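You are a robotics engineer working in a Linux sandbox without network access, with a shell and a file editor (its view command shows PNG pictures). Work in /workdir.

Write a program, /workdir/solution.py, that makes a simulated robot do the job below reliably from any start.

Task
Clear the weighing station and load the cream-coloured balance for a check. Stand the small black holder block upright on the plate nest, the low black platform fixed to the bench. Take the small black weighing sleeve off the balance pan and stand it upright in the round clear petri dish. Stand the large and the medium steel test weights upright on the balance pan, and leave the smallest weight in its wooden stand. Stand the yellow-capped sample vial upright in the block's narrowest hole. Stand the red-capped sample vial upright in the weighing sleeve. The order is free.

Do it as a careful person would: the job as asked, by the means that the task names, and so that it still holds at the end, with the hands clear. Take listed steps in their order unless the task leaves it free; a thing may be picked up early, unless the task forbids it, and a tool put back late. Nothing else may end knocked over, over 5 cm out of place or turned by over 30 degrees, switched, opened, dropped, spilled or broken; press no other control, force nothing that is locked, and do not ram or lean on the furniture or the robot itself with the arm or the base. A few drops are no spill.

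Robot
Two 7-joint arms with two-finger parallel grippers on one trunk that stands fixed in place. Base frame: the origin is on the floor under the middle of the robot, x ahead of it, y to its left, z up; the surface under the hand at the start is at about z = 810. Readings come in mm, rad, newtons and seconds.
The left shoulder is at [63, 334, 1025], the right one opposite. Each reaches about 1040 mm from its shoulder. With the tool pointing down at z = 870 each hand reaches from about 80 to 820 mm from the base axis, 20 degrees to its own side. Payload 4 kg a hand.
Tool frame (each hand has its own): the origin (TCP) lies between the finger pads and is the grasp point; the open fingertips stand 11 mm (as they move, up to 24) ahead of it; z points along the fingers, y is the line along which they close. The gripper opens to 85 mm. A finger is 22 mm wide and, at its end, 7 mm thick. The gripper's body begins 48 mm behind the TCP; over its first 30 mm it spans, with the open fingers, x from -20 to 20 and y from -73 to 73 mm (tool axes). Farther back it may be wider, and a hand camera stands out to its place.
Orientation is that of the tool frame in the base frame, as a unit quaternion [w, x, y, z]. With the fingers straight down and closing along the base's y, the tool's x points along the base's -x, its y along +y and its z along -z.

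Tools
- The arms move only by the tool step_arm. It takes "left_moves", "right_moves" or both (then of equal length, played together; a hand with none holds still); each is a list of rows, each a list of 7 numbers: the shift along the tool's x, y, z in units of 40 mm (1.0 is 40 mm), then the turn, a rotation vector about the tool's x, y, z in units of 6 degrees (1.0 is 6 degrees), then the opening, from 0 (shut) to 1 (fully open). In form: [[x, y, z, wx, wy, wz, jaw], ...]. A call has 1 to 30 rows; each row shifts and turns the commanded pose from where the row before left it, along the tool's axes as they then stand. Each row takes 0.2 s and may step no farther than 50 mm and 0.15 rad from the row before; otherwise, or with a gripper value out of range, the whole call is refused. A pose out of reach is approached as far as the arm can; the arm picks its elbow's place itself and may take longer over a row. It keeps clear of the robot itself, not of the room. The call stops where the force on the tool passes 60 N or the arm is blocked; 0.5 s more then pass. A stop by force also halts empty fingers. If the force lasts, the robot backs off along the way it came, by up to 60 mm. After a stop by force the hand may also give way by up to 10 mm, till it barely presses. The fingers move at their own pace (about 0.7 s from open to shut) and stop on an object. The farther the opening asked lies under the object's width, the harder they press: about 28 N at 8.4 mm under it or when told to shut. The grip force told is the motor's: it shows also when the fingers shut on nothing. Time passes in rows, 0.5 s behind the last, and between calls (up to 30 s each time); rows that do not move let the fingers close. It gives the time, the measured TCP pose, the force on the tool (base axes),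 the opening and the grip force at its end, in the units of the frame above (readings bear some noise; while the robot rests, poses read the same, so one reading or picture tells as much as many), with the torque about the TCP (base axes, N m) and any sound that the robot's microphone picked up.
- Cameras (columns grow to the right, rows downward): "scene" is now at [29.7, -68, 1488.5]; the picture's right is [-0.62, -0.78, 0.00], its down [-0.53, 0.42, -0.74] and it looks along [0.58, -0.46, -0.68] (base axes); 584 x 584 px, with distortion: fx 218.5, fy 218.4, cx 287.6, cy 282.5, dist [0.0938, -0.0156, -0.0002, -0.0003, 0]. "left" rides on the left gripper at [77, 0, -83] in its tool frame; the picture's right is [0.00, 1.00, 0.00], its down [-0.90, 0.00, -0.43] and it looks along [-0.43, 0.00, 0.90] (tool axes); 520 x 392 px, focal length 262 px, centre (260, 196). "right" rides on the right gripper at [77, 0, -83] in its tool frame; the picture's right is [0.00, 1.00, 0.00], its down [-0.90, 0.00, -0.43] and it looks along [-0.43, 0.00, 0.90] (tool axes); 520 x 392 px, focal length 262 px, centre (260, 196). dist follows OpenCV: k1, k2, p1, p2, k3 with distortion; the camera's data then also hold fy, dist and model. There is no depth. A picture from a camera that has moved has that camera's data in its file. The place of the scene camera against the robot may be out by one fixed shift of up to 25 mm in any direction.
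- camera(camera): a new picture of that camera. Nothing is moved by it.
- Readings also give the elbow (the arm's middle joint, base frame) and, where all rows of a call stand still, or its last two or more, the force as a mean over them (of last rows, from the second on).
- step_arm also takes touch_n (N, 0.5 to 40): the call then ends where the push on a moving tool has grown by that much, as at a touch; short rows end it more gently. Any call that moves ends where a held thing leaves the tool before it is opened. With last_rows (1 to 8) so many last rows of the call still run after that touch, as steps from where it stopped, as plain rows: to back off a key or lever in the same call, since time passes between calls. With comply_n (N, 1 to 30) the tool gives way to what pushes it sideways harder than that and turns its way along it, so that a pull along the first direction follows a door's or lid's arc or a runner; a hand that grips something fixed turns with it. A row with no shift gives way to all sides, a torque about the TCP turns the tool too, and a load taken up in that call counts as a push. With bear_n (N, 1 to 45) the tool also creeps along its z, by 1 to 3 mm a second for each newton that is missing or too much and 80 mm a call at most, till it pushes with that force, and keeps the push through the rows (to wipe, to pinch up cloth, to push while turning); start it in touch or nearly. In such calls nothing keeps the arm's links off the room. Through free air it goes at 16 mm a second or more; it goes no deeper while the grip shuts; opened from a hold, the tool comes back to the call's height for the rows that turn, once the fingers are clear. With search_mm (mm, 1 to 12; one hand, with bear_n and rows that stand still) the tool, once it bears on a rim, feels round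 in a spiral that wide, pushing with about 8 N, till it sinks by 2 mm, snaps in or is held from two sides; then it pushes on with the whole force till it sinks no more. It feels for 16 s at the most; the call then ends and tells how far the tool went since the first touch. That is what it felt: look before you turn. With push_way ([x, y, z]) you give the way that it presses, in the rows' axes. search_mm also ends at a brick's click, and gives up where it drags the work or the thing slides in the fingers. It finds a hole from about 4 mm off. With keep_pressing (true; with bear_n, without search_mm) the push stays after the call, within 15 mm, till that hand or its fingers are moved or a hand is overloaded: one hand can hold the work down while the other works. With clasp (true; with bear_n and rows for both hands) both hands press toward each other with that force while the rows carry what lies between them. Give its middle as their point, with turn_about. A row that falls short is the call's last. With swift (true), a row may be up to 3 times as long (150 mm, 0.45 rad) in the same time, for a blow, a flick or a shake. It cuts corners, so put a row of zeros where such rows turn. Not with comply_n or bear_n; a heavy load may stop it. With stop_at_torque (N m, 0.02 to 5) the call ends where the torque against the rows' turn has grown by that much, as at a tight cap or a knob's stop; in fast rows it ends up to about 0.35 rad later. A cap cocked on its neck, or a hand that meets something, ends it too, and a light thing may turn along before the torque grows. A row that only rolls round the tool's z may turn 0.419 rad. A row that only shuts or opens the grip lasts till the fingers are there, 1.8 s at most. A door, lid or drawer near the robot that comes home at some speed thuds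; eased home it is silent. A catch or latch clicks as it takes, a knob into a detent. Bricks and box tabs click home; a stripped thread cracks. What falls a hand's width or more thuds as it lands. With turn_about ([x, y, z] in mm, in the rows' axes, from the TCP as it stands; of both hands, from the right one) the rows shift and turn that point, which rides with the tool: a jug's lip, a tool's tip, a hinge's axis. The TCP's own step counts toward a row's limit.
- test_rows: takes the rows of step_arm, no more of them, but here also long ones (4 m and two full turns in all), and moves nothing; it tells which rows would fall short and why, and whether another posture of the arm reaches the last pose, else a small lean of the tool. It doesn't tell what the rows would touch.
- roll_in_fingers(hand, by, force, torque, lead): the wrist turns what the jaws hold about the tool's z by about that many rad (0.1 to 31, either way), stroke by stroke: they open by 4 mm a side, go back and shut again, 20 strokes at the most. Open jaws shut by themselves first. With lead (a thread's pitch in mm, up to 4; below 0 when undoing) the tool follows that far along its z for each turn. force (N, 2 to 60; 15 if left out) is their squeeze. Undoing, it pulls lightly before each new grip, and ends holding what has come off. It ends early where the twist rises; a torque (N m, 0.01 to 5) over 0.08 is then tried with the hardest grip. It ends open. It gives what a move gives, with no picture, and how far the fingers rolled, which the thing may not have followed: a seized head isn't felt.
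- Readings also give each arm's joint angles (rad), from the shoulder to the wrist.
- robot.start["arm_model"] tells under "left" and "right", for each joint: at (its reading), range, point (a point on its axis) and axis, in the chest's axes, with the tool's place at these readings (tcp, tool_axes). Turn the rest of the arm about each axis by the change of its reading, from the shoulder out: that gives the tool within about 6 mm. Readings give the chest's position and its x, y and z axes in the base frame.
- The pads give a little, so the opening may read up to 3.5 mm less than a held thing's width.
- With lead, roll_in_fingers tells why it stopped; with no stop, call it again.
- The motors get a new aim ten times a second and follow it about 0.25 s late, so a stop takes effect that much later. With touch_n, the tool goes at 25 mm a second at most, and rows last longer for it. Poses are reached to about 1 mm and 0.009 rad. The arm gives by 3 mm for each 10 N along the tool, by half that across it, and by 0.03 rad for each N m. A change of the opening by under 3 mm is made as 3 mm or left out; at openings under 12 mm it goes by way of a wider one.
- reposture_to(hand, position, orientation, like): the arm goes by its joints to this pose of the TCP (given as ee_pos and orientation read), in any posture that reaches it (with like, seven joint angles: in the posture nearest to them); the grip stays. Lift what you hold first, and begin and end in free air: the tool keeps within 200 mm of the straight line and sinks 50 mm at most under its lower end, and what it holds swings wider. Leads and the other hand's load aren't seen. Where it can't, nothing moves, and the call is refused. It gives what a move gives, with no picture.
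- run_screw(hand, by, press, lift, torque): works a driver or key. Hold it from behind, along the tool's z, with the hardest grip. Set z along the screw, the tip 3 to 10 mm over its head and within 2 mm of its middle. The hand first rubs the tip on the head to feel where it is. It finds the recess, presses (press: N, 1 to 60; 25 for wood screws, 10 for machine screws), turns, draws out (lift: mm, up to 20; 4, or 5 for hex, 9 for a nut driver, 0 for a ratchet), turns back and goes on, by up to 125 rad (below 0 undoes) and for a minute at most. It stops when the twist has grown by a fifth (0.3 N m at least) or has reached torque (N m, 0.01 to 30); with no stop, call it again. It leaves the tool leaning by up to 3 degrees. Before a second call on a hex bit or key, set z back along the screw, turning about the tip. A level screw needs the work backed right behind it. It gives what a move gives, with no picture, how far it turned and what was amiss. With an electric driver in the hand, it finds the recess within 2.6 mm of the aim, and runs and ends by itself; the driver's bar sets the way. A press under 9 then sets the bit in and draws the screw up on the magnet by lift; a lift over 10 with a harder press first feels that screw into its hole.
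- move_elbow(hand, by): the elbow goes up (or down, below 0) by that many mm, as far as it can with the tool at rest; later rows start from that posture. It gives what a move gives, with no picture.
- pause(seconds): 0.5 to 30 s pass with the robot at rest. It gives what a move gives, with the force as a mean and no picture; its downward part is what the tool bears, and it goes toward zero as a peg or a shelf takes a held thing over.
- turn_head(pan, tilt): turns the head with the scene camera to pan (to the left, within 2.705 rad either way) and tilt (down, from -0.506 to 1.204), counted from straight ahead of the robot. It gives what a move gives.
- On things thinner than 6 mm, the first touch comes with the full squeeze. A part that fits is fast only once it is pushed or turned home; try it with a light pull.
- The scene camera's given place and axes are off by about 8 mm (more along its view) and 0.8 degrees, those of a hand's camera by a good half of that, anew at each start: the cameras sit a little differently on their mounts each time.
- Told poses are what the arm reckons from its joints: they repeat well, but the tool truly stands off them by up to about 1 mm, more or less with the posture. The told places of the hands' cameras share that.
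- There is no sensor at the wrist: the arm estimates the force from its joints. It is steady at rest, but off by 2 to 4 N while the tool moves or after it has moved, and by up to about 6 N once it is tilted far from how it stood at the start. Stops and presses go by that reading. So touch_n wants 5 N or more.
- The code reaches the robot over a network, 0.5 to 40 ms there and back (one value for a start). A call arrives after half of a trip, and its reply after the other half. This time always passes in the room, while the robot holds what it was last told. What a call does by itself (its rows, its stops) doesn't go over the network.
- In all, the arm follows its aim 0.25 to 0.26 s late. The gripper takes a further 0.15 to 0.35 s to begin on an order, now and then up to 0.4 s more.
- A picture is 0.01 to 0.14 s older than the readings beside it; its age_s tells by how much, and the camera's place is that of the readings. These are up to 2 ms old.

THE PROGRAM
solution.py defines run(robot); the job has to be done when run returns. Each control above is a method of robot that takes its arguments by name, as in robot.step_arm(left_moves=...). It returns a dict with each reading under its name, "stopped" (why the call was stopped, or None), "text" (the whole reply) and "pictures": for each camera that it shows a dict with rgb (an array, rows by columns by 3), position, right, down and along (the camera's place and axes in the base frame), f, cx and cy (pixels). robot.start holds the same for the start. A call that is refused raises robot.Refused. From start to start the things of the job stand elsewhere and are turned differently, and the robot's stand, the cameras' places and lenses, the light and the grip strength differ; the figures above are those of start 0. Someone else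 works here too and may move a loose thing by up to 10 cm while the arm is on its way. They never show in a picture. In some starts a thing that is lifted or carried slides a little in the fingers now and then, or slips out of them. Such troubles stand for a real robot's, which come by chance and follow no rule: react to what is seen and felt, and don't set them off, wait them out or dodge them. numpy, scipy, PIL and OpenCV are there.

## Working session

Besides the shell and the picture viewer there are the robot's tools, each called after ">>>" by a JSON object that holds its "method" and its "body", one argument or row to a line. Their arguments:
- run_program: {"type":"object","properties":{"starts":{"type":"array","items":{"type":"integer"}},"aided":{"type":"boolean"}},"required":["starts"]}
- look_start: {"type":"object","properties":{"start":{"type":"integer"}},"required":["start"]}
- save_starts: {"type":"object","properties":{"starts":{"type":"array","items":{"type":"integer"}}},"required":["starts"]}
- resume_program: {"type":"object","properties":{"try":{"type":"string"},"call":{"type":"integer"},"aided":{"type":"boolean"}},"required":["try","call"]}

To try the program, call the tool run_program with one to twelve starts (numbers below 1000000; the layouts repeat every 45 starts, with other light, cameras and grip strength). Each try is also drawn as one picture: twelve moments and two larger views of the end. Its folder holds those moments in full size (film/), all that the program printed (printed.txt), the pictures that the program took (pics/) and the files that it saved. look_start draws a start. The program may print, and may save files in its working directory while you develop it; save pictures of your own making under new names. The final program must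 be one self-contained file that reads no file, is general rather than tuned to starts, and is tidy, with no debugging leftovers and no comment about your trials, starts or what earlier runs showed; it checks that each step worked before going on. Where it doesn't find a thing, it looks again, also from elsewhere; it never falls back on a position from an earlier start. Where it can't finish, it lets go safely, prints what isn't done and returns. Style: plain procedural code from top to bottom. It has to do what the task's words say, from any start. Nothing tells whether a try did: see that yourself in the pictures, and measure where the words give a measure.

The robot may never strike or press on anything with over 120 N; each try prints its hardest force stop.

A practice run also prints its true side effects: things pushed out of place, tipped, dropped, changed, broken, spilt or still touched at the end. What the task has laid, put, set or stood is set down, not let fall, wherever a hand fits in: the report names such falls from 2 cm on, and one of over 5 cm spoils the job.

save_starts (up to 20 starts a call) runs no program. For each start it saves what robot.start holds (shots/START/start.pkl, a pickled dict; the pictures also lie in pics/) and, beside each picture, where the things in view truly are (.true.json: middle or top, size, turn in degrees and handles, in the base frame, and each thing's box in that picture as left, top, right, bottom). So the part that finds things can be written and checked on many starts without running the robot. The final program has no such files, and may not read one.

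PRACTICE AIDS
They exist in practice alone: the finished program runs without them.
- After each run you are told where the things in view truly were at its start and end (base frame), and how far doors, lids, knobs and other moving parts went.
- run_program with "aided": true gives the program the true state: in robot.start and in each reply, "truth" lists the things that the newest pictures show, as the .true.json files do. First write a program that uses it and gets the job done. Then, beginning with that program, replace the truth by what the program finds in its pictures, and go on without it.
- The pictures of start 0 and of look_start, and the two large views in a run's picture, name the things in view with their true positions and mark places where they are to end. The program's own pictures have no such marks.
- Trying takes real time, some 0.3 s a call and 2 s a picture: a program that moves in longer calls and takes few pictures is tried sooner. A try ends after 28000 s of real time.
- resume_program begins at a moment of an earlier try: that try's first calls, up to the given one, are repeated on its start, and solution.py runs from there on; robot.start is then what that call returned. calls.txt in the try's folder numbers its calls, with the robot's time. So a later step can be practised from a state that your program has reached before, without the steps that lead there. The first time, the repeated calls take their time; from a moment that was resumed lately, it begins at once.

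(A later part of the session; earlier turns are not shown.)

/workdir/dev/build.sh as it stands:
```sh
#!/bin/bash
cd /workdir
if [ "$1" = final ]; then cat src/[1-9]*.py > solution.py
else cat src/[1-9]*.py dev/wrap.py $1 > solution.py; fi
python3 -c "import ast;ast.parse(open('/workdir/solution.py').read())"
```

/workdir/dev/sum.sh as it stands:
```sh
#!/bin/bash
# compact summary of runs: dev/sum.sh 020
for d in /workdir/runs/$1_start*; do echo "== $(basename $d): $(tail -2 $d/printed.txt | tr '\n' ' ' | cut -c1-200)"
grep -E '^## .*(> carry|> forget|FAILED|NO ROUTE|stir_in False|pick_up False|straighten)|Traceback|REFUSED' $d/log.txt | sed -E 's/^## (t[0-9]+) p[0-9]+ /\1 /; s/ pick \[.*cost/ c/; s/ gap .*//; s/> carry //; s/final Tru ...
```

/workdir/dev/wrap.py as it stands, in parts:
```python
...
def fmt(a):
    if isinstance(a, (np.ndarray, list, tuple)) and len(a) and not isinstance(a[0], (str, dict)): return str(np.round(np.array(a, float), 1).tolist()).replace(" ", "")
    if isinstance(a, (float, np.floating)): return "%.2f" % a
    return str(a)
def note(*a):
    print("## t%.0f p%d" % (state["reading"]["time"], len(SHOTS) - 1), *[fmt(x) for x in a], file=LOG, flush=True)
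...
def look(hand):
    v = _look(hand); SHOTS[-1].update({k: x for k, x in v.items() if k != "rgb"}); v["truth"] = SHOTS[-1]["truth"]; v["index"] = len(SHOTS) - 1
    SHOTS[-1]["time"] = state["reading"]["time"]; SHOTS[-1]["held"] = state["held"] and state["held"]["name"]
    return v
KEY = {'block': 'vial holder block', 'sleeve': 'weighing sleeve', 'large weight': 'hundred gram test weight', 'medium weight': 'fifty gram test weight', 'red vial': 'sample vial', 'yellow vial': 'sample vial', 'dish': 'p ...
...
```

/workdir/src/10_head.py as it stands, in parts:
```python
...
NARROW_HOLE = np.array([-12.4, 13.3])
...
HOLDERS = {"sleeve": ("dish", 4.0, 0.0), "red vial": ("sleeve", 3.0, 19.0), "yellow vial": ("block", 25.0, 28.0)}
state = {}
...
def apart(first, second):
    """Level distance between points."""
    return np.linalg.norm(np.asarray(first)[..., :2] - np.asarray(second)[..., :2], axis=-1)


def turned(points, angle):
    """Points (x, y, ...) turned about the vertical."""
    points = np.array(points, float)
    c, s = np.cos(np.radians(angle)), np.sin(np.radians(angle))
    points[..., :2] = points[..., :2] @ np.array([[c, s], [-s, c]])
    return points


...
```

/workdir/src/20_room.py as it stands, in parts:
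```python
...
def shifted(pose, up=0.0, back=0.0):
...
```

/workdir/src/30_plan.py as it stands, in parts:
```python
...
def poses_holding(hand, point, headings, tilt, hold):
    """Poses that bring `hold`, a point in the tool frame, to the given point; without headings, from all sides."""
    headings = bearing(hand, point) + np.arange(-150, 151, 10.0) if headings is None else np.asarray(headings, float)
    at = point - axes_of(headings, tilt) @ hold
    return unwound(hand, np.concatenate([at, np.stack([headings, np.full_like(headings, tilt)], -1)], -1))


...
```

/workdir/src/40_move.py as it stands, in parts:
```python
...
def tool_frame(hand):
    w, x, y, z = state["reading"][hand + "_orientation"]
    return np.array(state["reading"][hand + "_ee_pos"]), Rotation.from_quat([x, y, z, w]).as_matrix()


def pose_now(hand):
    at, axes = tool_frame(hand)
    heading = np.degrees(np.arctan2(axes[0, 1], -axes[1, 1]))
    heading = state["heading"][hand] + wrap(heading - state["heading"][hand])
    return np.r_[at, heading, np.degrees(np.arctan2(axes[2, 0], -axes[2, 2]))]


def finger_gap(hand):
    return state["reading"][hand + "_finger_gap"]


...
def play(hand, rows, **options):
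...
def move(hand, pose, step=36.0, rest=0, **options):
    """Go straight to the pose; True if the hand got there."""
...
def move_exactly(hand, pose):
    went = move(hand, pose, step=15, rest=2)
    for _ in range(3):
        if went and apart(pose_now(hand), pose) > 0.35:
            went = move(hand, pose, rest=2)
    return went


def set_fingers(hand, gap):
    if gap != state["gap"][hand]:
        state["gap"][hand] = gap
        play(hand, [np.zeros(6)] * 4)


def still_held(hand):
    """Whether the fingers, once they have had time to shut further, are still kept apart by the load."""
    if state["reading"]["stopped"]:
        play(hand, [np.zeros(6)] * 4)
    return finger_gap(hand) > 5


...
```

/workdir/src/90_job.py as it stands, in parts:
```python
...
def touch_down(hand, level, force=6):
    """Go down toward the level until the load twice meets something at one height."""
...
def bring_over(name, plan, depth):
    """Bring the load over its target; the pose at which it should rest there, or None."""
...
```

```bash
cd /workdir; cat > dev/exp_peck.py <<'EOF'

PECKS = np.array([[0, 0.0]] + [turned([1.2, 0], a) for a in (0, 180, 60, 240, 120, 300)] + [turned([2.3, 0], a) for a in (0, 180, 90, 270, 30, 210, 150, 330, 60, 240, 120, 300)])
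def ecc(h, name, heading):
    T = state["reading"].get("truth") or []
    try:
        v = min([t for t in T if t["name"] == "sample vial"], key=lambda t: apart(t["centre"], pose_now(h)))
        o = [t for t in T if t["name"] == KEY[HOLDERS[name][0]]][0]
    except (ValueError, IndexError): return "?"
    c = np.array(o.get("centre", o.get("top"))[:2])
    if name == "yellow vial": c = c + turned(NARROW_HOLE, o["yaw"])
    return fmt(turned(np.array(v["centre"][:2]) - c, -heading)) + "t%s" % v.get("tilt", 0)
def peck(h, name, rim, force):
    out = []; top = rim[2] + 3
    for offset in PECKS:
        over = rim + np.r_[turned(offset, rim[3]), top - rim[2], 0, 0]
        if not out: move(h, over, step=1.5, touch_n=6)
        move_exactly(h, over); e0 = ecc(h, name, rim[3])
        move(h, shifted(over, rim[2] - 7 - top), step=1.0, touch_n=force)
        z = pose_now(h)[2] - rim[2]
        out.append("%s>%s z%.1f" % (e0, ecc(h, name, rim[3]), z))
        if z < -5: return True, out
        move(h, shifted(pose_now(h), top - pose_now(h)[2]))
    return False, out
def search(h, name, rim):
    move(h, shifted(rim, 2), step=1.5, touch_n=6); move_exactly(h, shifted(rim, 2)); e0 = ecc(h, name, rim[3])
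    play(h, [np.zeros(6)] * 10, bear_n=8, search_mm=4, push_way=(np.array([0, 0, -1.0]) @ tool_frame(h)[1]).tolist())
    z = pose_now(h)[2] - rim[2]
    return z < -5, [e0, ecc(h, name, rim[3]), "z%.1f" % z, str(state["reading"]["stopped"])[:150]]
def vial_truth(h):
    v = look(h); t = min([t for t in v["truth"] if t["name"] == "sample vial"] or [dict(centre=[0, 0, 0])], key=lambda t: apart(t["centre"], pose_now(h)))
    return t.get("tilt")
_lower_load = lower_load
def lower_load(name, plan):
    if "vial" not in name or not plan["final"] or name in DONE: return _lower_load(name, plan)
    DONE.append(name); h, depth = plan["hand"], HOLDERS[name][2]; rng = np.random.default_rng(int(abs(plan["pick"][0]) * 10))
    for trial in range(NTRIALS):
        kind = KINDS[trial % len(KINDS)]; e = turned([1.5 * (trial > 1), 0], rng.uniform(0, 360))
        for attempt in range(3):
            place = bring_over(name, plan, depth)
            if place is None: return False
            d = np.r_[turned(e, place[3]), 0] * (attempt == 0); rim = shifted(place, depth) + np.r_[d, 0, 0]
            if attempt: kind = 6
            ok, out = search(h, name, rim) if kind == "search" else peck(h, name, rim, kind)
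            if ok: touch_down(h, place[2] - 10)
            rest = pose_now(h)[2] - place[2]
            note("TRIAL", name, "tilt", place[4], str(kind), attempt, e * (attempt == 0), ok, "n", len(out), "rest", rest, "vialtilt", vial_truth(h), "gap", finger_gap(h), "|", " ; ".join(out))
            if not still_held(h): return False
            if ok and rest < 8: break
            move(h, shifted(pose_now(h), 20), step=4)
        else: return False
        if trial == NTRIALS - 1: return True
        set_fingers(h, 29.0); plan["place_hold"] = plan["hold"].copy()
        p = pose_now(h); p[2] = poses_holding(h, plan["target"], [p[3]], plan["place_tilt"], plan["hold"])[0][2]; move_exactly(h, p); set_fingers(h, 0.0)
        move(h, shifted(pose_now(h), depth + 22), step=4)
DONE = []; NTRIALS = 9; KINDS = [6, 6, "search"]
_begin = begin
def begin(robot):
    _begin(robot); state["tries"]["large weight"] = state["tries"]["medium weight"] = 9
def check_work(): pass
def search_nooks(): state["lost"].clear()
EOF
dev/build.sh dev/exp_peck.py
```

```text
(no output)
```

>>> {"method": "run_program", "body": {
  "starts": [14,24,29,17,0],
  "aided": true
}}

```text
start 14: the program ran to its end; ended at 730 s after 480 calls; force stops 0; side effects: none; picture: runs/024_start14/film.png
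truly, at the start (base frame, mm): vial holder block middle [767.0, -371.0, 836.0], turned 84.0 degrees; plate nest top [396.0, -716.0, 839.0], turned 0.0 degrees; weighing sleeve top [701.0, -234.0, 871.0], turned 102.0 degrees; petri dish top [788.0, -587.0, 814.0], turned 140.0 degrees; hundred gram test weight middle [257.0, -483.0, 829.0], turned 152.0 degrees; weighing pan top [692.0, -253.0, 868.0], turned 0.0 degrees; fifty gram test weight middle [276.0, -352.0, 825.0], turned 7.0 degrees; sample vial middle [616.0, -844.0, 833.0], turned 53.0 degrees; holder block narrow hole top [752.0, -382.0, 835.0], turned 84.0 degrees; sample vial middle [353.0, -372.0, 833.0], turned 34.0 degrees; glass vial middle [387.0, -599.0, 962.0], turned 30.0 degrees; rear clamp jaw middle [387.0, -577.0, 925.0], slid to -1.1 (shut -1.0, open 3.0); front clamp jaw middle [387.0, -620.0, 925.0], slid to -1.1 (shut -1.0, open 3.0); vial clamp module middle [387.0, -592.0, 875.0], turned 0.0 degrees; air hose middle [442.0, -486.0, 838.0]; clamp sensor lead middle [426.0, -485.0, 821.0]
truly, at the end (base frame, mm): vial holder block middle [388.0, -712.0, 865.0], turned 48.0 degrees; plate nest top [396.0, -716.0, 839.0], turned 0.0 degrees; weighing sleeve top [680.0, -256.0, 871.0], turned 102.0 degrees; petri dish top [788.0, -587.0, 814.0], turned 140.0 degrees; hundred gram test weight middle [257.0, -483.0, 829.0], turned 152.0 degrees; weighing pan top [692.0, -253.0, 868.0], turned 0.0 degrees; fifty gram test weight middle [276.0, -352.0, 825.0], turned 7.0 degrees; sample vial middle [370.0, -712.0, 887.0], turned 81.0 degrees; holder block narrow hole top [370.0, -712.0, 864.0], turned 48.0 degrees; sample vial middle [353.0, -372.0, 833.0], turned 34.0 degrees;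 emergency stop middle [85.0, -719.0, 899.0], slid to 0.0 (shut 0.0, open 6.0); clamp valve middle [82.0, -795.0, 862.0], turned to 0.0 degrees (shut 0.0, open 90.0); air pump switch middle [22.0, -795.0, 862.0], turned to 0.0 degrees (shut 0.0, open 90.0); glass vial middle [387.0, -599.0, 962.0], turned 30.0 degrees; sample vial middle [190.0, -915.0, 836.0], turned -12.0 degrees; sample vial middle [230.0, -915.0, 836.0], turned 19.0 degrees
truly, parts that move: rear clamp jaw slides from -1 (shut) to 3 (open) mm: -1.1 at the start, -1.1 to -1.1 on the way, -1.1 at the end; front clamp jaw slides from -1 (shut) to 3 (open) mm: -1.1 at the start, -1.1 to -1.1 on the way, -1.1 at the end; clamp valve turns from 0 (shut) to 90 (open) degrees: 0 at the start, 0 to 0 on the way, 0 at the end; air pump switch turns from 0 (shut) to 90 (open) degrees: 0 at the start, 0 to 0 on the way, 0 at the end; emergency stop slides from 0 (shut) to 6 (open) mm: 0 at the start, 0 to 0 on the way, 0 at the end; balance power key slides from 0 (shut) to 2 (open) mm: -0 at the start, -0 to -0 on the way, -0 at the end; balance calibrate key slides from 0 (shut) to 2 (open) mm: -0 at the start, -0 to -0 on the way, -0 at the end; balance tare key slides from 0 (shut) to 2 (open) mm: -0 at the start, -0 to -0 on the way, -0 at the end
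Not done: red vial is not in its place; large weight is not in its place; medium weight is not in its place; sleeve was not found.
sim 730 s, cpu 67 s, 49 pictures, tries 0202990

start 24: the program ran to its end; ended at 1839 s after 1320 calls; force stops 0; side effects: none; picture: runs/024_start24/film.png
truly, at the start (base frame, mm): vial holder block middle [446.0, -311.0, 836.0], turned 107.0 degrees; plate nest top [396.0, -716.0, 839.0], turned 0.0 degrees; weighing sleeve top [721.0, -246.0, 871.0], turned 108.0 degrees; petri dish top [551.0, -632.0, 814.0], turned -143.0 degrees; hundred gram test weight middle [300.0, -494.0, 829.0], turned 116.0 degrees; weighing pan top [692.0, -253.0, 868.0], turned 0.0 degrees; fifty gram test weight middle [256.0, -266.0, 825.0], turned -29.0 degrees; sample vial middle [519.0, -928.0, 833.0], turned -132.0 degrees; holder block narrow hole top [437.0, -327.0, 835.0], turned 107.0 degrees; sample vial middle [452.0, -367.0, 833.0], turned 113.0 degrees; glass vial middle [387.0, -599.0, 962.0], turned 30.0 degrees; rear clamp jaw middle [387.0, -577.0, 925.0], slid to -1.1 (shut -1.0, open 3.0); vial cap middle [464.0, -193.0, 946.0], turned -89.0 degrees; vial cap middle [444.0, -193.0, 946.0], turned -58.0 degrees; vial cap middle [484.0, -193.0, 946.0], turned -114.0 degrees; vial cap middle [404.0, -253.0, 946.0], turned 52.0 degrees
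truly, at the end (base frame, mm): vial holder block middle [402.0, -725.0, 865.0], turned 139.0 degrees; plate nest top [396.0, -716.0, 839.0], turned 0.0 degrees; weighing sleeve top [555.0, -631.0, 817.0], turned 52.0 degrees; petri dish top [553.0, -633.0, 814.0], turned -143.0 degrees; hundred gram test weight middle [300.0, -494.0, 829.0], turned 116.0 degrees; weighing pan top [692.0, -253.0, 868.0], turned 0.0 degrees; fifty gram test weight middle [256.0, -266.0, 825.0], turned -29.0 degrees; sample vial middle [402.0, -744.0, 887.0], turned -30.0 degrees; holder block narrow hole top [402.0, -744.0, 864.0], turned 139.0 degrees; sample vial middle [554.0, -631.0, 840.0], turned 126.0 degrees; emergency stop middle [85.0, -719.0, 899.0], slid to 0.0 (shut 0.0, open 6.0); clamp valve middle [82.0, -795.0, 862.0], turned to 0.0 degrees (shut 0.0, open 90.0); air pump switch middle [22.0, -795.0, 862.0], turned to 0.0 degrees (shut 0.0, open 90.0); glass vial middle [387.0, -599.0, 962.0], turned 30.0 degrees; sample vial middle [190.0, -915.0, 836.0], turned -12.0 degrees; sample vial middle [230.0, -915.0, 836.0], turned 19.0 degrees
truly, parts that move: rear clamp jaw slides from -1 (shut) to 3 (open) mm: -1.1 at the start, -1.1 to -1.1 on the way, -1.1 at the end; front clamp jaw slides from -1 (shut) to 3 (open) mm: -1.1 at the start, -1.1 to -1.1 on the way, -1.1 at the end; balance calibrate key slides from 0 (shut) to 2 (open) mm: -0 at the start, -0 to -0 on the way, -0 at the end; balance tare key slides from 0 (shut) to 2 (open) mm: -0 at the start, -0 to -0 on the way, -0 at the end; balance power key slides from 0 (shut) to 2 (open) mm: -0 at the start, -0 to -0 on the way, -0 at the end; emergency stop slides from 0 (shut) to 6 (open) mm: 0 at the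 start, 0 to 0 on the way, 0 at the end; clamp valve turns from 0 (shut) to 90 (open) degrees: 0 at the start, 0 to 0 on the way, 0 at the end; air pump switch turns from 0 (shut) to 90 (open) degrees: 0 at the start, 0 to 0 on the way, 0 at the end
Not done: large weight is not in its place; medium weight is not in its place.
sim 1839 s, cpu 72 s, 88 pictures, tries 0112991

start 29: the program ran to its end; ended at 1362 s after 890 calls; force stops 0; side effects: none; picture: runs/024_start29/film.png
truly, at the start (base frame, mm): vial holder block middle [710.0, -27.0, 836.0], turned 127.0 degrees; plate nest top [715.0, -509.0, 839.0], turned 45.0 degrees; weighing sleeve top [573.0, 10.0, 871.0], turned -126.0 degrees; petri dish top [839.0, -423.0, 814.0], turned -4.0 degrees; hundred gram test weight middle [436.0, -417.0, 829.0], turned -126.0 degrees; weighing pan top [598.0, 27.0, 868.0], turned 45.0 degrees; fifty gram test weight middle [397.0, -203.0, 825.0], turned -39.0 degrees; sample vial middle [1007.0, -309.0, 833.0], turned -35.0 degrees; holder block narrow hole top [707.0, -45.0, 835.0], turned 127.0 degrees; sample vial middle [510.0, -391.0, 833.0], turned 175.0 degrees; glass vial middle [626.0, -433.0, 962.0], turned 75.0 degrees; rear clamp jaw middle [611.0, -418.0, 925.0], slid to -1.1 (shut -1.0, open 3.0); vial cap middle [408.0, -77.0, 946.0], turned -69.0 degrees; vial cap middle [422.0, -91.0, 946.0], turned -91.0 degrees; vial cap middle [394.0, -91.0, 946.0], turned -44.0 degrees; vial cap middle [436.0, -105.0, 946.0], turned -120.0 degrees
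truly, at the end (base frame, mm): vial holder block middle [712.0, -517.0, 865.0], turned 86.0 degrees; weighing sleeve top [815.0, -427.0, 817.0], turned 164.0 degrees; petri dish top [841.0, -423.0, 814.0], turned -3.0 degrees; hundred gram test weight middle [436.0, -417.0, 829.0], turned -126.0 degrees; weighing pan top [598.0, 27.0, 868.0], turned 45.0 degrees; holder block narrow hole top [698.0, -529.0, 864.0], turned 86.0 degrees; sample vial middle [814.0, -427.0, 840.0], turned -103.0 degrees; barrier belt middle [295.0, 769.0, 929.0], its own corners [[14.0, 1040.0, 905.0], [577.0, 498.0, 905.0], [577.0, 498.0, 955.0], [14.0, 1040.0, 955.0]], 8% lying open; shaker run key middle [405.0, -821.0, 876.0], slid to -0.0 (shut 0.0, open 2.0); mains switch middle [371.0, -967.0, 862.0], turned to 90.0 degrees (shut 0.0, open 90.0); shaker speed dial middle [415.0, -923.0, 862.0], turned to -60.0 degrees (shut -60.0, open 60.0); barrier belt middle [75.0, 501.0, 929.0], its own corners [[-227.0, 793.0, 905.0], [376.0, 209.0, 905.0], [376.0, 209.0, 955.0], [-227.0, 793.0, 955.0]], 8% lying open; shaker heat dial middle [462.0, -876.0, 862.0], turned to -60.0 degrees (shut -60.0, open 60.0); emergency stop middle [498.0, -731.0, 899.0], slid to 0.0 (shut 0.0, open 6.0)
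truly, parts that move: rear clamp jaw slides from -1 (shut) to 3 (open) mm: -1.1 at the start, -1.1 to -1.1 on the way, -1.1 at the end; front clamp jaw slides from -1 (shut) to 3 (open) mm: -1.1 at the start, -1.1 to -1.1 on the way, -1.1 at the end; balance power key slides from 0 (shut) to 2 (open) mm: -0 at the start, -0 to -0 on the way, -0 at the end; balance tare key slides from 0 (shut) to 2 (open) mm: -0 at the start, -0 to -0 on the way, -0 at the end; emergency stop slides from 0 (shut) to 6 (open) mm: 0 at the start, 0 to 0 on the way, 0 at the end; clamp valve turns from 0 (shut) to 90 (open) degrees: 0 at the start, 0 to 0 on the way, 0 at the end; air pump switch turns from 0 (shut) to 90 (open) degrees: 0 at the start, 0 to 0 on the way, 0 at the end; shaker run key slides from 0 (shut) to 2 (open) mm: -0 at the start, -0 to -0 on the way, -0 at the end
Not done: large weight is not in its place; medium weight is not in its place.
sim 1362 s, cpu 73 s, 81 pictures, tries 0142991

start 17: the program ran to its end; ended at 1108 s after 731 calls; force stops 0; side effects: sample tipped; sample was dropped, not set down; picture: runs/024_start17/film.png
truly, at the start (base frame, mm): vial holder block middle [384.0, -343.0, 836.0], turned 37.0 degrees; plate nest top [346.0, -716.0, 839.0], turned 0.0 degrees; weighing sleeve top [664.0, -275.0, 871.0], turned -177.0 degrees; petri dish top [729.0, -631.0, 814.0], turned -72.0 degrees; hundred gram test weight middle [241.0, -545.0, 829.0], turned 45.0 degrees; weighing pan top [642.0, -253.0, 868.0], turned 0.0 degrees; fifty gram test weight middle [202.0, -245.0, 825.0], turned -18.0 degrees; sample vial middle [643.0, -793.0, 833.0], turned 90.0 degrees; holder block narrow hole top [366.0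, -340.0, 835.0], turned 37.0 degrees; sample vial middle [267.0, -331.0, 833.0], turned 20.0 degrees; glass vial middle [337.0, -599.0, 962.0], turned 30.0 degrees; rear clamp jaw middle [337.0, -577.0, 925.0], slid to -1.1 (shut -1.0, open 3.0); front clamp jaw middle [337.0, -620.0, 925.0], slid to -1.1 (shut -1.0, open 3.0); vial cap middle [374.0, -193.0, 946.0], turned -53.0 degrees; vial cap middle [394.0, -193.0, 946.0], turned -58.0 degrees; vial cap middle [354.0, -193.0, 946.0], turned 165.0 degrees
truly, at the end (base frame, mm): vial holder block middle [348.0, -715.0, 865.0], turned 36.0 degrees; plate nest top [346.0, -716.0, 839.0], turned 0.0 degrees; weighing sleeve top [760.0, -620.0, 817.0], turned 112.0 degrees; petri dish top [735.0, -631.0, 814.0], turned -73.0 degrees; hundred gram test weight middle [241.0, -545.0, 829.0], turned 45.0 degrees; weighing pan top [642.0, -253.0, 868.0], turned 0.0 degrees; fifty gram test weight middle [202.0, -245.0, 825.0], turned -18.0 degrees; sample vial middle [617.0, -827.0, 817.0], turned 144.0 degrees; holder block narrow hole top [330.0, -712.0, 864.0], turned 36.0 degrees; sample vial middle [760.0, -619.0, 840.0], turned -20.0 degrees; emergency stop middle [35.0, -719.0, 899.0], slid to 0.0 (shut 0.0, open 6.0); glass vial middle [337.0, -599.0, 962.0], turned 30.0 degrees; front clamp jaw middle [337.0, -620.0, 925.0], slid to -1.1 (shut -1.0, open 3.0); clamp valve middle [32.0, -795.0, 862.0], turned to 0.0 degrees (shut 0.0, open 90.0); sample vial middle [180.0, -915.0, 836.0], turned 19.0 degrees; sample vial middle [140.0, -915.0, 836.0], turned -12.0 degrees
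truly, parts that move: rear clamp jaw slides from -1 (shut) to 3 (open) mm: -1.1 at the start, -1.1 to -1.1 on the way, -1.1 at the end; front clamp jaw slides from -1 (shut) to 3 (open) mm: -1.1 at the start, -1.1 to -1.1 on the way, -1.1 at the end; balance calibrate key slides from 0 (shut) to 2 (open) mm: -0 at the start, -0 to -0 on the way, -0 at the end; emergency stop slides from 0 (shut) to 6 (open) mm: 0 at the start, 0 to 0 on the way, 0 at the end; clamp valve turns from 0 (shut) to 90 (open) degrees: 0 at the start, 0 to 0 on the way, 0 at the end; balance tare key slides from 0 (shut) to 2 (open) mm: -0 at the start, -0 to -0 on the way, -0 at the end; balance power key slides from 0 (shut) to 2 (open) mm: -0 at the start, -0 to -0 on the way, -0 at the end
Not done: yellow vial is not in its place; large weight is not in its place; medium weight is not in its place.
sim 1108 s, cpu 77 s, 70 pictures, tries 0121992

start 0: the program ran to its end; ended at 654 s after 428 calls; force stops 0; side effects: none; picture: runs/024_start0/film.png
truly, at the start (base frame, mm): vial holder block middle [845.0, -528.0, 836.0], turned 140.0 degrees; plate nest top [447.0, -716.0, 839.0], turned 0.0 degrees; weighing sleeve top [742.0, -253.0, 871.0], turned 0.0 degrees; petri dish top [672.0, -815.0, 814.0], turned 111.0 degrees; hundred gram test weight middle [365.0, -231.0, 829.0], turned -79.0 degrees; weighing pan top [742.0, -253.0, 868.0], turned 0.0 degrees; fifty gram test weight middle [419.0, -327.0, 825.0], turned -111.0 degrees; sample vial middle [408.0, -771.0, 833.0], turned -64.0 degrees; holder block narrow hole top [846.0, -546.0, 835.0], turned 140.0 degrees; sample vial middle [316.0, -227.0, 833.0], turned 104.0 degrees; vial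 cap middle [534.0, -193.0, 946.0], turned -114.0 degrees; vial cap middle [514.0, -193.0, 946.0], turned -89.0 degrees; vial cap middle [494.0, -193.0, 946.0], turned -58.0 degrees; vial cap middle [474.0, -193.0, 946.0], turned -53.0 degrees; vial cap middle [534.0, -213.0, 946.0], turned -136.0 degrees; glass vial middle [534.0, -193.0, 926.0], turned -114.0 degrees
truly, at the end (base frame, mm): vial holder block middle [448.0, -713.0, 865.0], turned 134.0 degrees; plate nest top [447.0, -716.0, 839.0], turned 0.0 degrees; weighing sleeve top [685.0, -812.0, 817.0], turned -40.0 degrees; petri dish top [672.0, -815.0, 814.0], turned 111.0 degrees; hundred gram test weight middle [365.0, -231.0, 829.0], turned -79.0 degrees; weighing pan top [742.0, -253.0, 868.0], turned 0.0 degrees; fifty gram test weight middle [419.0, -327.0, 825.0], turned -111.0 degrees; sample vial middle [447.0, -731.0, 887.0], turned -119.0 degrees; holder block narrow hole top [447.0, -731.0, 864.0], turned 134.0 degrees; sample vial middle [685.0, -812.0, 840.0], turned 1.0 degrees; emergency stop middle [135.0, -719.0, 899.0], slid to 0.0 (shut 0.0, open 6.0); clamp valve middle [132.0, -795.0, 862.0], turned to 0.0 degrees (shut 0.0, open 90.0); air pump switch middle [72.0, -795.0, 862.0], turned to 0.0 degrees (shut 0.0, open 90.0); sample vial middle [240.0, -915.0, 836.0], turned -12.0 degrees; shaker heat dial middle [7.0, -796.0, 862.0], turned to -60.0 degrees (shut -60.0, open 60.0); shaker run key middle [6.0, -717.0, 876.0], slid to -0.0 (shut 0.0, open 2.0)
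truly, parts that move: rear clamp jaw slides from -1 (shut) to 3 (open) mm: -1.1 at the start, -1.1 to -1.1 on the way, -1.1 at the end; front clamp jaw slides from -1 (shut) to 3 (open) mm: -1.1 at the start, -1.1 to -1.1 on the way, -1.1 at the end; emergency stop slides from 0 (shut) to 6 (open) mm: 0 at the start, 0 to 0 on the way, 0 at the end; clamp valve turns from 0 (shut) to 90 (open) degrees: 0 at the start, 0 to 0 on the way, 0 at the end; air pump switch turns from 0 (shut) to 90 (open) degrees: 0 at the start, 0 to 0 on the way, 0 at the end; shaker heat dial turns from -60 (shut) to 60 (open) degrees: -60 at the start, -60 to -60 on the way, -60 at the end; shaker run key slides from 0 (shut) to 2 (open) mm: -0 at the start, -0 to -0 on the way, -0 at the end; balance calibrate key slides from 0 (shut) to 2 (open) mm: -0 at the start, -0 to -0 on the way, -0 at the end
Not done: large weight is not in its place; medium weight is not in its place.
sim 654 s, cpu 81 s, 73 pictures, tries 0521991
```

```bash
cd /workdir; for s in 14 24 29 17 0; do echo == $s; grep -E "TRIAL" runs/024_start$s/log.txt | sed -E 's/^## //; s/ p[0-9]+ TRIAL//; s/ vial tilt//; s/\.00//g' | cut -c1-420; done; dev/sum.sh 024
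```

```text
== 14
t319 yellow 30 6 0 [0.0,0.0] True n 4 rest -0.13 vialtilt 1 gap 14.30 | [0.3,-0.7]t1>[-0.7,-0.9]t1 z-0.5 ; [1.4,-1.5]t1>[0.4,-1.7]t1 z0.1 ; [-0.7,-0.9]t1>[-1.7,-1.1]t1 z-0.1 ; [0.3,-0.7]t1>[0.1,0.3]t1 z-7.1
t354 yellow 30 6 0 [0.0,0.0] True n 1 rest -0.48 vialtilt 1 gap 14.30 | [0.3,-0.7]t1>[-0.9,0.1]t1 z-7.1
t388 yellow 30 search 0 [-1.3,-0.7] True n 4 rest 14.41 vialtilt 10 gap 14.30 | [-1.7,-1.1]t1 ; [3.0,1.2]t11 ; z-12.7 ; stopped in row 10 (right hand): it sank and bears again, or is held from two sides; the commanded pose is now the measured one
t513 yellow 30 6 1 [-0.0,-0.0] False n 19 rest 30.71 vialtilt 10 gap 14.30 | [-3.7,-1.4]t10>[-3.8,-0.4]t10 z-1.0 ; [-1.7,-1.1]t10>[-1.7,-1.1]t10 z-1.3 ; [-4.6,-1.6]t10>[-4.6,-1.6]t10 z-0.9 ; [-3.8,-0.4]t10>[-3.8,-0.4]t10 z-1.2 ; [-4.6,-1.6]t10>[-4.5,-2.6]t10 z-1.0 ; [-3.8,-0.4]t10>[-3.8,-0.4]t10 z-1.1 ; [-2.5,-2.2]t10>[-2.7,-1.2]t10 z-0.9 ; [-0.7,-0.9]t10>[-0.5,-1.9]t10 z-1.3 ; [-4.8,-0.6]t10>[-4.8,-0.6]t10 z-1.0 ; [
t652 yellow 30 6 2 [-0.0,-0.0] False n 19 rest 30.52 vialtilt 12 gap 14.30 | [-4.9,0.1]t11>[-4.8,-0.9]t11 z-0.9 ; [-3.9,0.2]t11>[-3.9,0.2]t11 z-1.1 ; [-5.9,-0.1]t11>[-4.9,0.1]t11 z-0.8 ; [-2.0,0.6]t10>[-2.7,-0.9]t11 z-1.1 ; [-4.5,-2.2]t11>[-3.8,-0.7]t11 z-0.9 ; [-4.1,1.2]t11>[-4.1,1.2]t11 z-0.9 ; [-2.8,-0.6]t11>[-2.8,-0.6]t11 z-1.2 ; [-1.8,-0.4]t11>[-0.7,-0.5]t11 z-1.3 ; [-4.9,-0.2]t11>[-4.9,-0.2]t11 z-1.0 ; [-4.2,1.
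== 24
t313 red 22 6 0 [0.0,0.0] True n 1 rest -0.82 vialtilt 1 gap 14.30 | [-1.5,-1.3]t2>[1.4,-0.1]t1 z-6.9
t349 red 22 6 0 [0.0,0.0] True n 1 rest 0.23 vialtilt 1 gap 14.30 | [0.0,0.0]t0>[-0.7,-0.7]t1 z-8.4
t381 red 22 search 0 [-0.4,-1.5] True n 4 rest -1.07 vialtilt 0 gap 14.30 | [-2.2,-2.0]t0 ; [0.0,0.0]t0 ; z-20.4 ; stopped in row 10 (right hand): it sank and bears again, or is held from two sides; the commanded pose is now the measured one
t417 red 22 6 0 [1.5,-0.1] True n 1 rest -0.27 vialtilt 1 gap 14.30 | [0.0,0.0]t1>[1.4,-0.1]t1 z-5.8
t557 red 22 6 0 [-0.4,-1.5] False n 19 rest 21.53 vialtilt 1 gap 14.30 | [-1.5,-1.3]t0>[-2.9,-1.2]t1 z-1.9 ; [-1.5,-1.3]t0>[-0.8,-2.1]t1 z-2.2 ; [-3.7,-1.9]t0>[-2.9,-1.2]t1 z-1.9 ; [-2.2,-0.6]t0>[-2.8,0.2]t1 z-2.2 ; [-4.4,-2.6]t1>[-4.4,-2.6]t0 z-1.9 ; [-5.7,-1.1]t0>[-5.7,-1.1]t1 z-2.4 ; [-5.2,-4.7]t1>[-3.7,-3.3]t1 z-2.1 ; [-3.0,-2.7]t1>[-2.3,-3.4]t0 z-2.1 ; [-7.2,-2.4]t1>[-8.0,-3.1]t0 z-2.2 ; [-6.4,-0.3]t0>[-6.4,-0.3
t583 red 22 6 1 [-0.0,-0.0] True n 1 rest -0.07 vialtilt 1 gap 14.30 | [-0.7,-0.7]t1>[0.7,0.7]t0 z-7.5
t619 red 22 search 0 [1.1,-1.0] True n 4 rest -0.17 vialtilt 0 gap 14.30 | [-0.1,-1.4]t1 ; [-0.7,0.7]t1 ; z-19.1 ; stopped in row 10 (right hand): it sank and bears again, or is held from two sides; the commanded pose is now the measured one
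t665 red 22 6 0 [-1.5,-0.2] True n 3 rest -0.37 vialtilt 1 gap 14.30 | [-3.6,-0.5]t1>[-1.4,0.1]t1 z-2.3 ; [-2.2,-0.6]t1>[1.4,-0.1]t1 z-2.6 ; [-1.4,0.1]t1>[0.7,0.7]t1 z-7.8
t738 red 22 6 0 [-1.4,0.6] True n 8 rest -0.57 vialtilt 0 gap 14.30 | [-2.8,0.2]t0>[-2.8,0.2]t0 z-2.7 ; [-1.3,1.5]t0>[-1.4,0.1]t0 z-2.3 ; [-4.2,0.2]t0>[-4.3,-1.2]t0 z-2.3 ; [-2.8,0.2]t0>[-2.1,0.8]t0 z-2.3 ; [-4.4,-2.6]t0>[-3.6,-0.5]t0 z-2.3 ; [-4.9,1.0]t0>[-4.9,1.0]t0 z-2.4 ; [-3.6,-0.5]t0>[-4.3,-1.2]t0 z-2.2 ; [-3.6,-0.5]t0>[0.0,0.0]t0 z-6.3
t773 red 22 search 0 [0.2,1.5] True n 4 rest -0.87 vialtilt 0 gap 14.30 | [-1.3,1.5]t0 ; [0.7,0.7]t0 ; z-19.6 ; stopped in row 10 (right hand): it sank and bears again, or is held from two sides; the commanded pose is now the measured one
t917 yellow 30 6 0 [0.0,0.0] False n 19 rest 30.99 vialtilt 1 gap 12.90 | [-1.1,-0.1]t1>[-1.1,-0.1]t1 z0.5 ; [0.9,-0.1]t1>[0.9,0.9]t1 z0.6 ; [-3.1,-0.1]t1>[-3.1,-0.1]t1 z0.9 ; [-1.1,0.9]t1>[-1.1,0.9]t1 z0.7 ; [-2.1,-1.1]t1>[-1.1,-1.1]t1 z0.5 ; [-2.1,0.9]t1>[-2.1,0.9]t1 z0.5 ; [-0.1,-2.1]t1>[-1.1,-1.1]t1 z0.8 ; [0.9,-0.1]t1>[0.9,-0.1]t1 z0.7 ; [-3.1,-0.1]t1>[-3.1,0.9]t1 z0.7 ; [-1.1,2.9]t1>[-1.1,2.9]t1 z0.9 ; [-2.1,-2
t944 yellow 30 6 1 [0.0,0.0] True n 2 rest 0.60 vialtilt 1 gap 12.90 | [-1.1,-1.1]t1>[-1.1,-0.1]t1 z0.8 ; [-0.1,-0.1]t2>[-0.1,0.9]t1 z-6.9
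t983 yellow 30 6 0 [0.0,0.0] True n 2 rest -0.29 vialtilt 1 gap 12.90 | [-1.1,-0.1]t0>[-1.1,-0.1]t1 z-0.7 ; [0.9,-1.1]t0>[-0.1,-0.1]t0 z-7.4
t1020 yellow 30 search 0 [1.0,-1.1] True n 4 rest -0.48 vialtilt 1 gap 12.90 | [0.9,-1.1]t1 ; [0.9,-0.7]t0 ; z-28.5 ; stopped in row 10 (right hand): it sank and bears again, or is held from two sides; the commanded pose is now the measured one
t1090 yellow 30 6 0 [-1.2,0.9] True n 7 rest -0.48 vialtilt 0 gap 12.90 | [-2.1,1.3]t1>[-2.1,1.3]t1 z-0.5 ; [-0.1,1.3]t1>[-1.1,0.3]t1 z-0.6 ; [-3.1,2.3]t1>[-3.1,1.3]t1 z-0.4 ; [-1.1,2.3]t1>[-1.1,2.3]t1 z-0.7 ; [-2.1,-0.7]t1>[-2.1,0.3]t0 z-0.6 ; [-2.1,2.3]t1>[-2.1,2.3]t1 z-0.4 ; [-0.1,0.3]t1>[-1.1,0.3]t1 z-7.2
t1147 yellow 30 6 0 [0.9,1.2] True n 5 rest -0.29 vialtilt 1 gap 12.90 | [0.9,0.3]t1>[0.9,0.3]t1 z-0.3 ; [1.9,-0.7]t1>[2.9,0.3]t1 z0.0 ; [-1.1,0.3]t1>[-1.1,-0.7]t1 z-0.5 ; [1.9,1.3]t1>[1.9,1.3]t1 z-0.2 ; [-0.1,-0.7]t0>[-0.1,-0.7]t1 z-7.3
t1181 yellow 30 search 0 [0.8,1.3] True n 4 rest -0.29 vialtilt 0 gap 12.90 | [0.9,1.3]t0 ; [0.9,0.3]t0 ; z-28.3 ; stopped in row 10 (right hand): it sank and bears again, or is held from two sides; the commanded pose is now the measured one
t1300 yellow 30 6 0 [-1.4,0.6] False n 19 rest 30.72 vialtilt 0 gap 12.90 | [-1.1,1.3]t0>[-1.1,0.3]t0 z-0.3 ; [-0.1,0.3]t0>[-0.1,0.3]t0 z-0.2 ; [-3.1,1.3]t0>[-3.1,1.3]t0 z-0.3 ; [-1.1,2.3]t0>[-1.1,1.3]t0 z-0.4 ; [-2.1,-0.7]t0>[-2.1,-0.7]t0 z-0.4 ; [-2.1,1.3]t0>[-2.1,2.3]t0 z-0.3 ; [-1.1,-0.7]t1>[-0.1,-0.7]t0 z-0.2 ; [0.9,0.3]t1>[-0.1,2.3]t1 z-0.4 ; [-5.1,1.3]t0>[-5.1,1.3]t0 z-0.1 ; [-2.1,3.3]t0>[-2.1,3.3]t0 z-0.6 ; [
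t1362 yellow 30 6 1 [-0.0,0.0] True n 7 rest -0.28 vialtilt 0 gap 12.90 | [-1.1,0.3]t0>[-1.1,0.3]t0 z-0.2 ; [0.9,0.3]t0>[0.9,1.3]t1 z-0.4 ; [-2.1,0.3]t0>[-2.1,0.3]t0 z-0.4 ; [-0.1,2.3]t0>[-0.1,0.3]t0 z-0.5 ; [-0.1,-1.7]t0>[-1.1,-1.7]t0 z-0.3 ; [-1.1,1.3]t0>[-2.1,1.3]t0 z-0.2 ; [-0.1,-0.7]t0>[-0.1,-0.7]t0 z-6.5
t1473 yellow 30 6 0 [-0.4,1.4] True n 15 rest -0.48 vialtilt 0 gap 12.90 | [-1.1,2.3]t1>[-2.1,2.3]t1 z-0.4 ; [-0.1,2.3]t1>[-0.1,2.3]t1 z-0.5 ; [-3.1,2.3]t1>[-3.1,2.3]t1 z-0.6 ; [-1.1,3.3]t1>[-1.1,3.3]t1 z-0.7 ; [-1.1,1.3]t0>[-2.1,0.3]t1 z-0.5 ; [-2.1,2.3]t0>[-2.1,2.3]t0 z-0.5 ; [-1.1,0.3]t1>[-1.1,0.3]t0 z-0.5 ; [0.9,1.3]t1>[1.9,1.3]t0 z-0.6 ; [-3.1,1.3]t1>[-3.1,1.3]t1 z-0.4 ; [-1.1,3.3]t0>[-1.1,3.3]t0 z-0.6 ; [-1.1,-
t1512 yellow 30 search 0 [1.4,0.6] True n 4 rest 17.81 vialtilt 13 gap 12.90 | [1.9,1.3]t0 ; [-4.2,-0.6]t13 ; z-10.4 ; stopped in row 10 (right hand): it sank and bears again, or is held from two sides; the commanded pose is now the measured one
t1624 yellow 30 6 1 [0.0,0.0] False n 19 rest 30.21 vialtilt 13 gap 12.90 | [3.8,-0.3]t12>[3.8,0.7]t12 z0.1 ; [5.8,-0.3]t12>[5.8,-0.3]t13 z0.2 ; [3.8,-0.3]t13>[2.8,-0.3]t13 z0.0 ; [4.8,0.7]t13>[3.8,0.7]t13 z0.1 ; [3.8,-1.3]t13>[3.8,-1.3]t13 z0.1 ; [3.8,0.7]t13>[2.8,-0.6]t12 z-0.1 ; [3.8,-2.6]t12>[3.8,-2.6]t12 z0.6 ; [5.8,-1.6]t12>[5.8,-0.6]t12 z0.3 ; [0.8,-1.6]t12>[0.8,-1.6]t13 z-0.3 ; [3.8,1.4]t13>[3.8,0.4]t12 z0.3 
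t1746 yellow 30 6 2 [0.0,0.0] False n 19 rest 30.52 vialtilt 12 gap 12.90 | [3.8,0.4]t13>[3.8,0.4]t12 z0.0 ; [4.8,0.4]t12>[3.8,0.4]t12 z0.4 ; [1.8,0.4]t13>[2.8,1.4]t13 z-0.1 ; [3.8,0.4]t13>[3.8,1.4]t13 z0.0 ; [2.8,-0.6]t12>[2.8,-0.6]t13 z-0.2 ; [2.8,0.4]t13>[2.8,1.4]t12 z0.1 ; [3.8,-1.6]t13>[3.8,-0.6]t13 z0.0 ; [5.8,0.4]t12>[5.8,0.4]t12 z0.3 ; [0.8,0.4]t13>[0.8,-0.6]t12 z-0.5 ; [2.8,2.4]t12>[3.8,3.4]t12 z0.4 ; [2.8,-
== 29
t272 red 30 6 0 [0.0,0.0] True n 1 rest -0.40 vialtilt 0 gap 14.40 | [0.0,0.0]t0>[-0.1,1.0]t0 z-7.2
t304 red 30 6 0 [0.0,0.0] True n 1 rest -0.38 vialtilt 1 gap 14.40 | [0.0,0.0]t0>[-1.0,-0.1]t0 z-7.4
t343 red 30 search 0 [1.3,0.7] True n 4 rest -0.59 vialtilt 1 gap 14.40 | [2.0,0.2]t0 ; [0.0,0.0]t1 ; z-19.6 ; stopped in row 10 (right hand): it sank and bears again, or is held from two sides; the commanded pose is now the measured one
t491 red 30 6 0 [1.5,-0.0] False n 19 rest 16.82 vialtilt 1 gap 14.40 | [1.0,0.1]t1>[1.9,1.2]t1 z-2.6 ; [3.0,0.4]t1>[4.0,0.5]t0 z-2.6 ; [2.1,-0.8]t1>[2.1,-0.8]t1 z-2.6 ; [5.0,0.6]t1>[6.0,0.7]t0 z-2.5 ; [5.2,-1.4]t0>[5.2,-1.4]t0 z-2.4 ; [5.0,0.6]t0>[5.0,0.6]t0 z-2.7 ; [6.3,-2.3]t1>[6.3,-2.3]t0 z-2.8 ; [10.2,-0.8]t1>[9.2,-0.9]t1 z-2.2 ; [4.2,-1.5]t1>[5.1,-0.4]t0 z-2.4 ; [7.8,1.9]t1>[7.8,1.9]t1 z-2.6 ; [8.5,-4.0]t1>[8.5
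t627 yellow 54 6 0 [0.0,0.0] True n 1 rest 0.30 vialtilt 1 gap 14.40 | [-0.3,0.3]t1>[0.4,-0.2]t0 z-5.7
t659 yellow 54 6 0 [0.0,0.0] True n 1 rest -0.70 vialtilt 0 gap 14.40 | [-0.2,0.7]t1>[0.4,-0.2]t1 z-6.7
t699 yellow 54 search 0 [-1.5,-0.4] True n 4 rest 19.40 vialtilt 14 gap 14.40 | [-1.3,-1.3]t1 ; [4.8,0.9]t14 ; z-9.0 ; stopped in row 10 (right hand): it sank and bears again, or is held from two sides; the commanded pose is now the measured one
t828 yellow 54 6 1 [-0.0,-0.0] False n 19 rest 30.60 vialtilt 16 gap 14.40 | [-6.2,-1.0]t15>[-6.2,-1.0]t15 z-0.7 ; [-4.0,-0.6]t15>[-4.0,-0.6]t15 z-1.0 ; [-7.6,-0.8]t15>[-6.8,-0.2]t15 z-0.8 ; [-5.4,-0.4]t14>[-5.4,-0.4]t15 z-0.8 ; [-6.4,-2.4]t14>[-6.4,-2.4]t14 z-0.8 ; [-7.4,0.6]t15>[-5.2,1.0]t16 z-0.9 ; [-4.8,-1.2]t16>[-4.2,-2.0]t15 z-1.0 ; [-3.2,-0.0]t16>[-2.6,-0.8]t16 z-1.2 ; [-7.4,0.6]t16>[-6.8,-0.2]t16 z-0.7 ; [-4.
t948 yellow 54 6 2 [-0.0,-0.0] False n 19 rest 30.20 vialtilt 17 gap 14.40 | [-6.0,0.4]t16>[-6.0,0.4]t16 z-0.9 ; [-4.6,0.2]t16>[-5.2,1.0]t16 z-1.1 ; [-7.4,0.6]t16>[-7.4,0.6]t16 z-0.6 ; [-5.8,1.8]t16>[-5.2,1.0]t16 z-0.9 ; [-6.2,-1.0]t16>[-6.8,-0.2]t16 z-0.9 ; [-6.6,1.2]t16>[-6.6,1.2]t16 z-0.9 ; [-5.4,-0.4]t16>[-5.4,-0.4]t16 z-1.1 ; [-3.8,0.8]t16>[-3.8,0.8]t16 z-1.2 ; [-8.2,0.0]t16>[-8.2,0.0]t16 z-0.5 ; [-6.3,2.6]t16>[
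== 17
t529 red -30 6 0 [0.0,0.0] False n 19 rest 21.21 vialtilt 0 gap 14.40 | [0.4,0.9]t0>[1.3,0.5]t1 z-2.3 ; [2.2,0.0]t0>[2.7,0.9]t1 z-1.8 ; [-0.4,-0.9]t0>[0.4,0.9]t1 z-2.0 ; [1.8,1.4]t0>[2.7,0.9]t0 z-1.9 ; [1.4,-1.8]t1>[1.4,-1.8]t0 z-2.2 ; [1.3,0.5]t0>[0.9,1.8]t1 z-1.8 ; [3.1,-0.4]t1>[2.7,-1.3]t0 z-2.0 ; [5.4,-0.4]t0>[6.3,-0.8]t0 z-1.7 ; [1.8,-0.9]t0>[1.8,-0.9]t0 z-1.9 ; [3.6,0.5]t0>[4.0,1.4]t0 z-1.8 ; [3.6,-4.0]t0>[3.6,
t608 red -30 6 1 [0.0,0.0] True n 9 rest -0.09 vialtilt 0 gap 14.40 | [1.3,0.5]t0>[1.3,0.5]t0 z-2.0 ; [3.6,0.5]t1>[3.1,-0.4]t0 z-1.9 ; [0.9,-0.4]t0>[2.2,0.0]t0 z-1.9 ; [3.6,0.5]t0>[3.6,0.5]t0 z-1.9 ; [1.8,-0.9]t0>[0.9,-0.4]t0 z-1.7 ; [0.9,1.8]t0>[0.9,1.8]t0 z-2.0 ; [1.8,-0.9]t0>[2.7,-1.3]t0 z-2.2 ; [4.5,0.1]t1>[5.4,-0.4]t0 z-1.8 ; [0.0,0.0]t0>[0.0,0.0]t0 z-6.5
t765 red -30 6 0 [0.0,0.0] False n 19 rest 16.61 vialtilt 0 gap 14.40 | [2.7,0.9]t1>[1.8,1.4]t1 z-2.7 ; [4.5,0.1]t0>[4.9,1.0]t0 z-2.3 ; [2.2,0.0]t0>[2.2,0.0]t1 z-2.6 ; [4.5,0.1]t0>[4.0,1.4]t0 z-2.5 ; [3.1,-0.4]t1>[3.1,-0.4]t0 z-2.4 ; [4.0,1.4]t1>[4.0,1.4]t1 z-2.7 ; [4.9,-1.3]t1>[5.4,-2.6]t1 z-2.6 ; [7.2,-1.2]t0>[7.2,-1.2]t1 z-2.5 ; [2.3,-2.2]t0>[3.1,-0.4]t0 z-2.6 ; [5.4,-0.4]t0>[5.8,0.5]t1 z-2.7 ; [5.9,-3.9]t0>[7.2,-
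t804 red -30 6 1 [0.0,0.0] True n 3 rest -0.39 vialtilt 0 gap 14.40 | [2.2,0.0]t0>[2.7,0.9]t0 z-2.7 ; [3.6,0.5]t1>[4.5,0.1]t0 z-2.4 ; [0.9,-0.4]t0>[-0.9,0.4]t0 z-6.3
t844 red -30 search 0 [1.4,-0.4] False n 4 rest 14.12 vialtilt 14 gap 14.40 | [3.1,-0.4]t1 ; [19.7,1.6]t14 ; z-4.9 ; None
t985 red -30 6 1 [0.0,-0.0] False n 19 rest 21.92 vialtilt 13 gap 14.40 | [12.5,0.6]t13>[13.0,1.5]t13 z-1.7 ; [13.9,1.1]t13>[13.9,1.1]t13 z-2.1 ; [11.6,1.0]t13>[13.0,1.5]t12 z-1.2 ; [13.4,2.4]t13>[14.3,2.0]t13 z-2.1 ; [12.5,0.6]t13>[14.3,2.0]t13 z-1.9 ; [13.8,3.3]t13>[15.2,3.8]t13 z-1.8 ; [15.6,2.4]t13>[16.1,1.1]t13 z-2.0 ; [17.9,2.5]t13>[17.4,1.6]t13 z-2.4 ; [13.0,1.5]t12>[13.4,2.4]t13 z-1.9 ; [14.3,4.2]t13>[15.2,3.
== 0
t270 red 22 6 0 [0.0,0.0] True n 1 rest -0.27 vialtilt 0 gap 14.40 | [0.2,1.4]t1>[-0.6,0.8]t0 z-7.4
t303 red 22 6 0 [0.0,0.0] True n 1 rest 2.13 vialtilt 1 gap 14.40 | [-1.4,0.2]t0>[-0.6,0.8]t0 z-7.4
t346 red 22 search 0 [-1.3,0.7] False n 4 rest 16.33 vialtilt 4 gap 14.40 | [-1.2,1.6]t0 ; [-12.5,-9.9]t4 ; z-2.7 ; None
t628 yellow 30 6 0 [0.0,0.0] True n 1 rest 0.88 vialtilt 1 gap 12.70 | [-0.3,-0.3]t2>[-0.3,-0.3]t1 z-7.5
== 024_start0: Not done: large weight is not in its place; medium weight is not in its place. sim 654 s, cpu 81 s, 73 pictures, tries 0521991 
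t142 sleeve right c 0.04 ;t183 block right c 0.30 ;t205 TRAVEL FAILED right [441.8,-712.9,917.5,5.4,30.0] [840.;t218 red vial right c 1.56 ;t351 > forget sleeve;t392 red vial right c 0.07 ;t456 block right c 0.25 ;t476 TRAVEL FAILED right [441.0,-713.0,918.6,5.4,30.0] [838.;t488 block right c 0.27 ;t501 > forget block;t501 < pick_up False 65.30;t501 > forget block;t509 block right c 0.09 ;t531 TRAVEL FAILED right [441.4,-713.0,918.8,5.4,30.0] [658.;t540 block right c 0.04 ;t580 yellow vial right c 1.30 ;
== 024_start14: Not done: red vial is not in its place; large weight is not in its place; medium weight is not in its place; sleeve was not found. sim 730 s, cpu 67 s, 49 pictures, tries 0202990 
t170 block right c 4.70 ;t193 TRAVEL FAILED right [406.6,-724.7,918.5,-48.7,-10.0] [7;t201 > straighten_arm right;t216 block right c 0.05 ;t256 yellow vial right c 0.54 ;t675 yellow vial right c 0.65 ;
== 024_start17: Not done: yellow vial is not in its place; large weight is not in its place; medium weight is not in its place. sim 1108 s, cpu 77 s, 70 pictures, tries 0121992 
t14 > straighten_arm left;t210 sleeve right c 0.21 ;t222 > forget sleeve;t222 < pick_up False 33.20;t222 > forget sleeve;t242 block right c 0.43 ;t281 yellow vial right c 0.55 ;t303 TRAVEL FAILED right [271.7,-697.0,977.3,-14.8,30.0] [63;t328 sleeve right c 0.07 ;t374 red vial right c 2.88 ;t990 > forget sleeve;t1009 > forget red vial;t1039 red vial right c 0.08 ;
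== 024_start24: Not done: large weight is not in its place; medium weight is not in its place. sim 1839 s, cpu 72 s, 88 pictures, tries 0112991 
t22 > straighten_arm right;t189 sleeve right c 0.63 ;t231 block right c 0.76 ;t271 red vial right c 0.27 ;t777 yellow vial right c 0.54 ;t1770 > forget yellow vial;t1779 yellow vial right c 0.58 ;
== 024_start29: Not done: large weight is not in its place; medium weight is not in its place. sim 1362 s, cpu 73 s, 81 pictures, tries 0142991 
t175 sleeve right c 0.06 ;t218 red vial right c 0.25 ;t496 > forget sleeve;t536 block right c 0.34 ;t577 yellow vial right c 1.42 ;t971 > forget yellow vial;t982 red vial right c 0.07 ;t1114 yellow vial right c 0.50 ;t1170 red vial right c 0.04 ;t1297 red vial right c 0.11 ;
```

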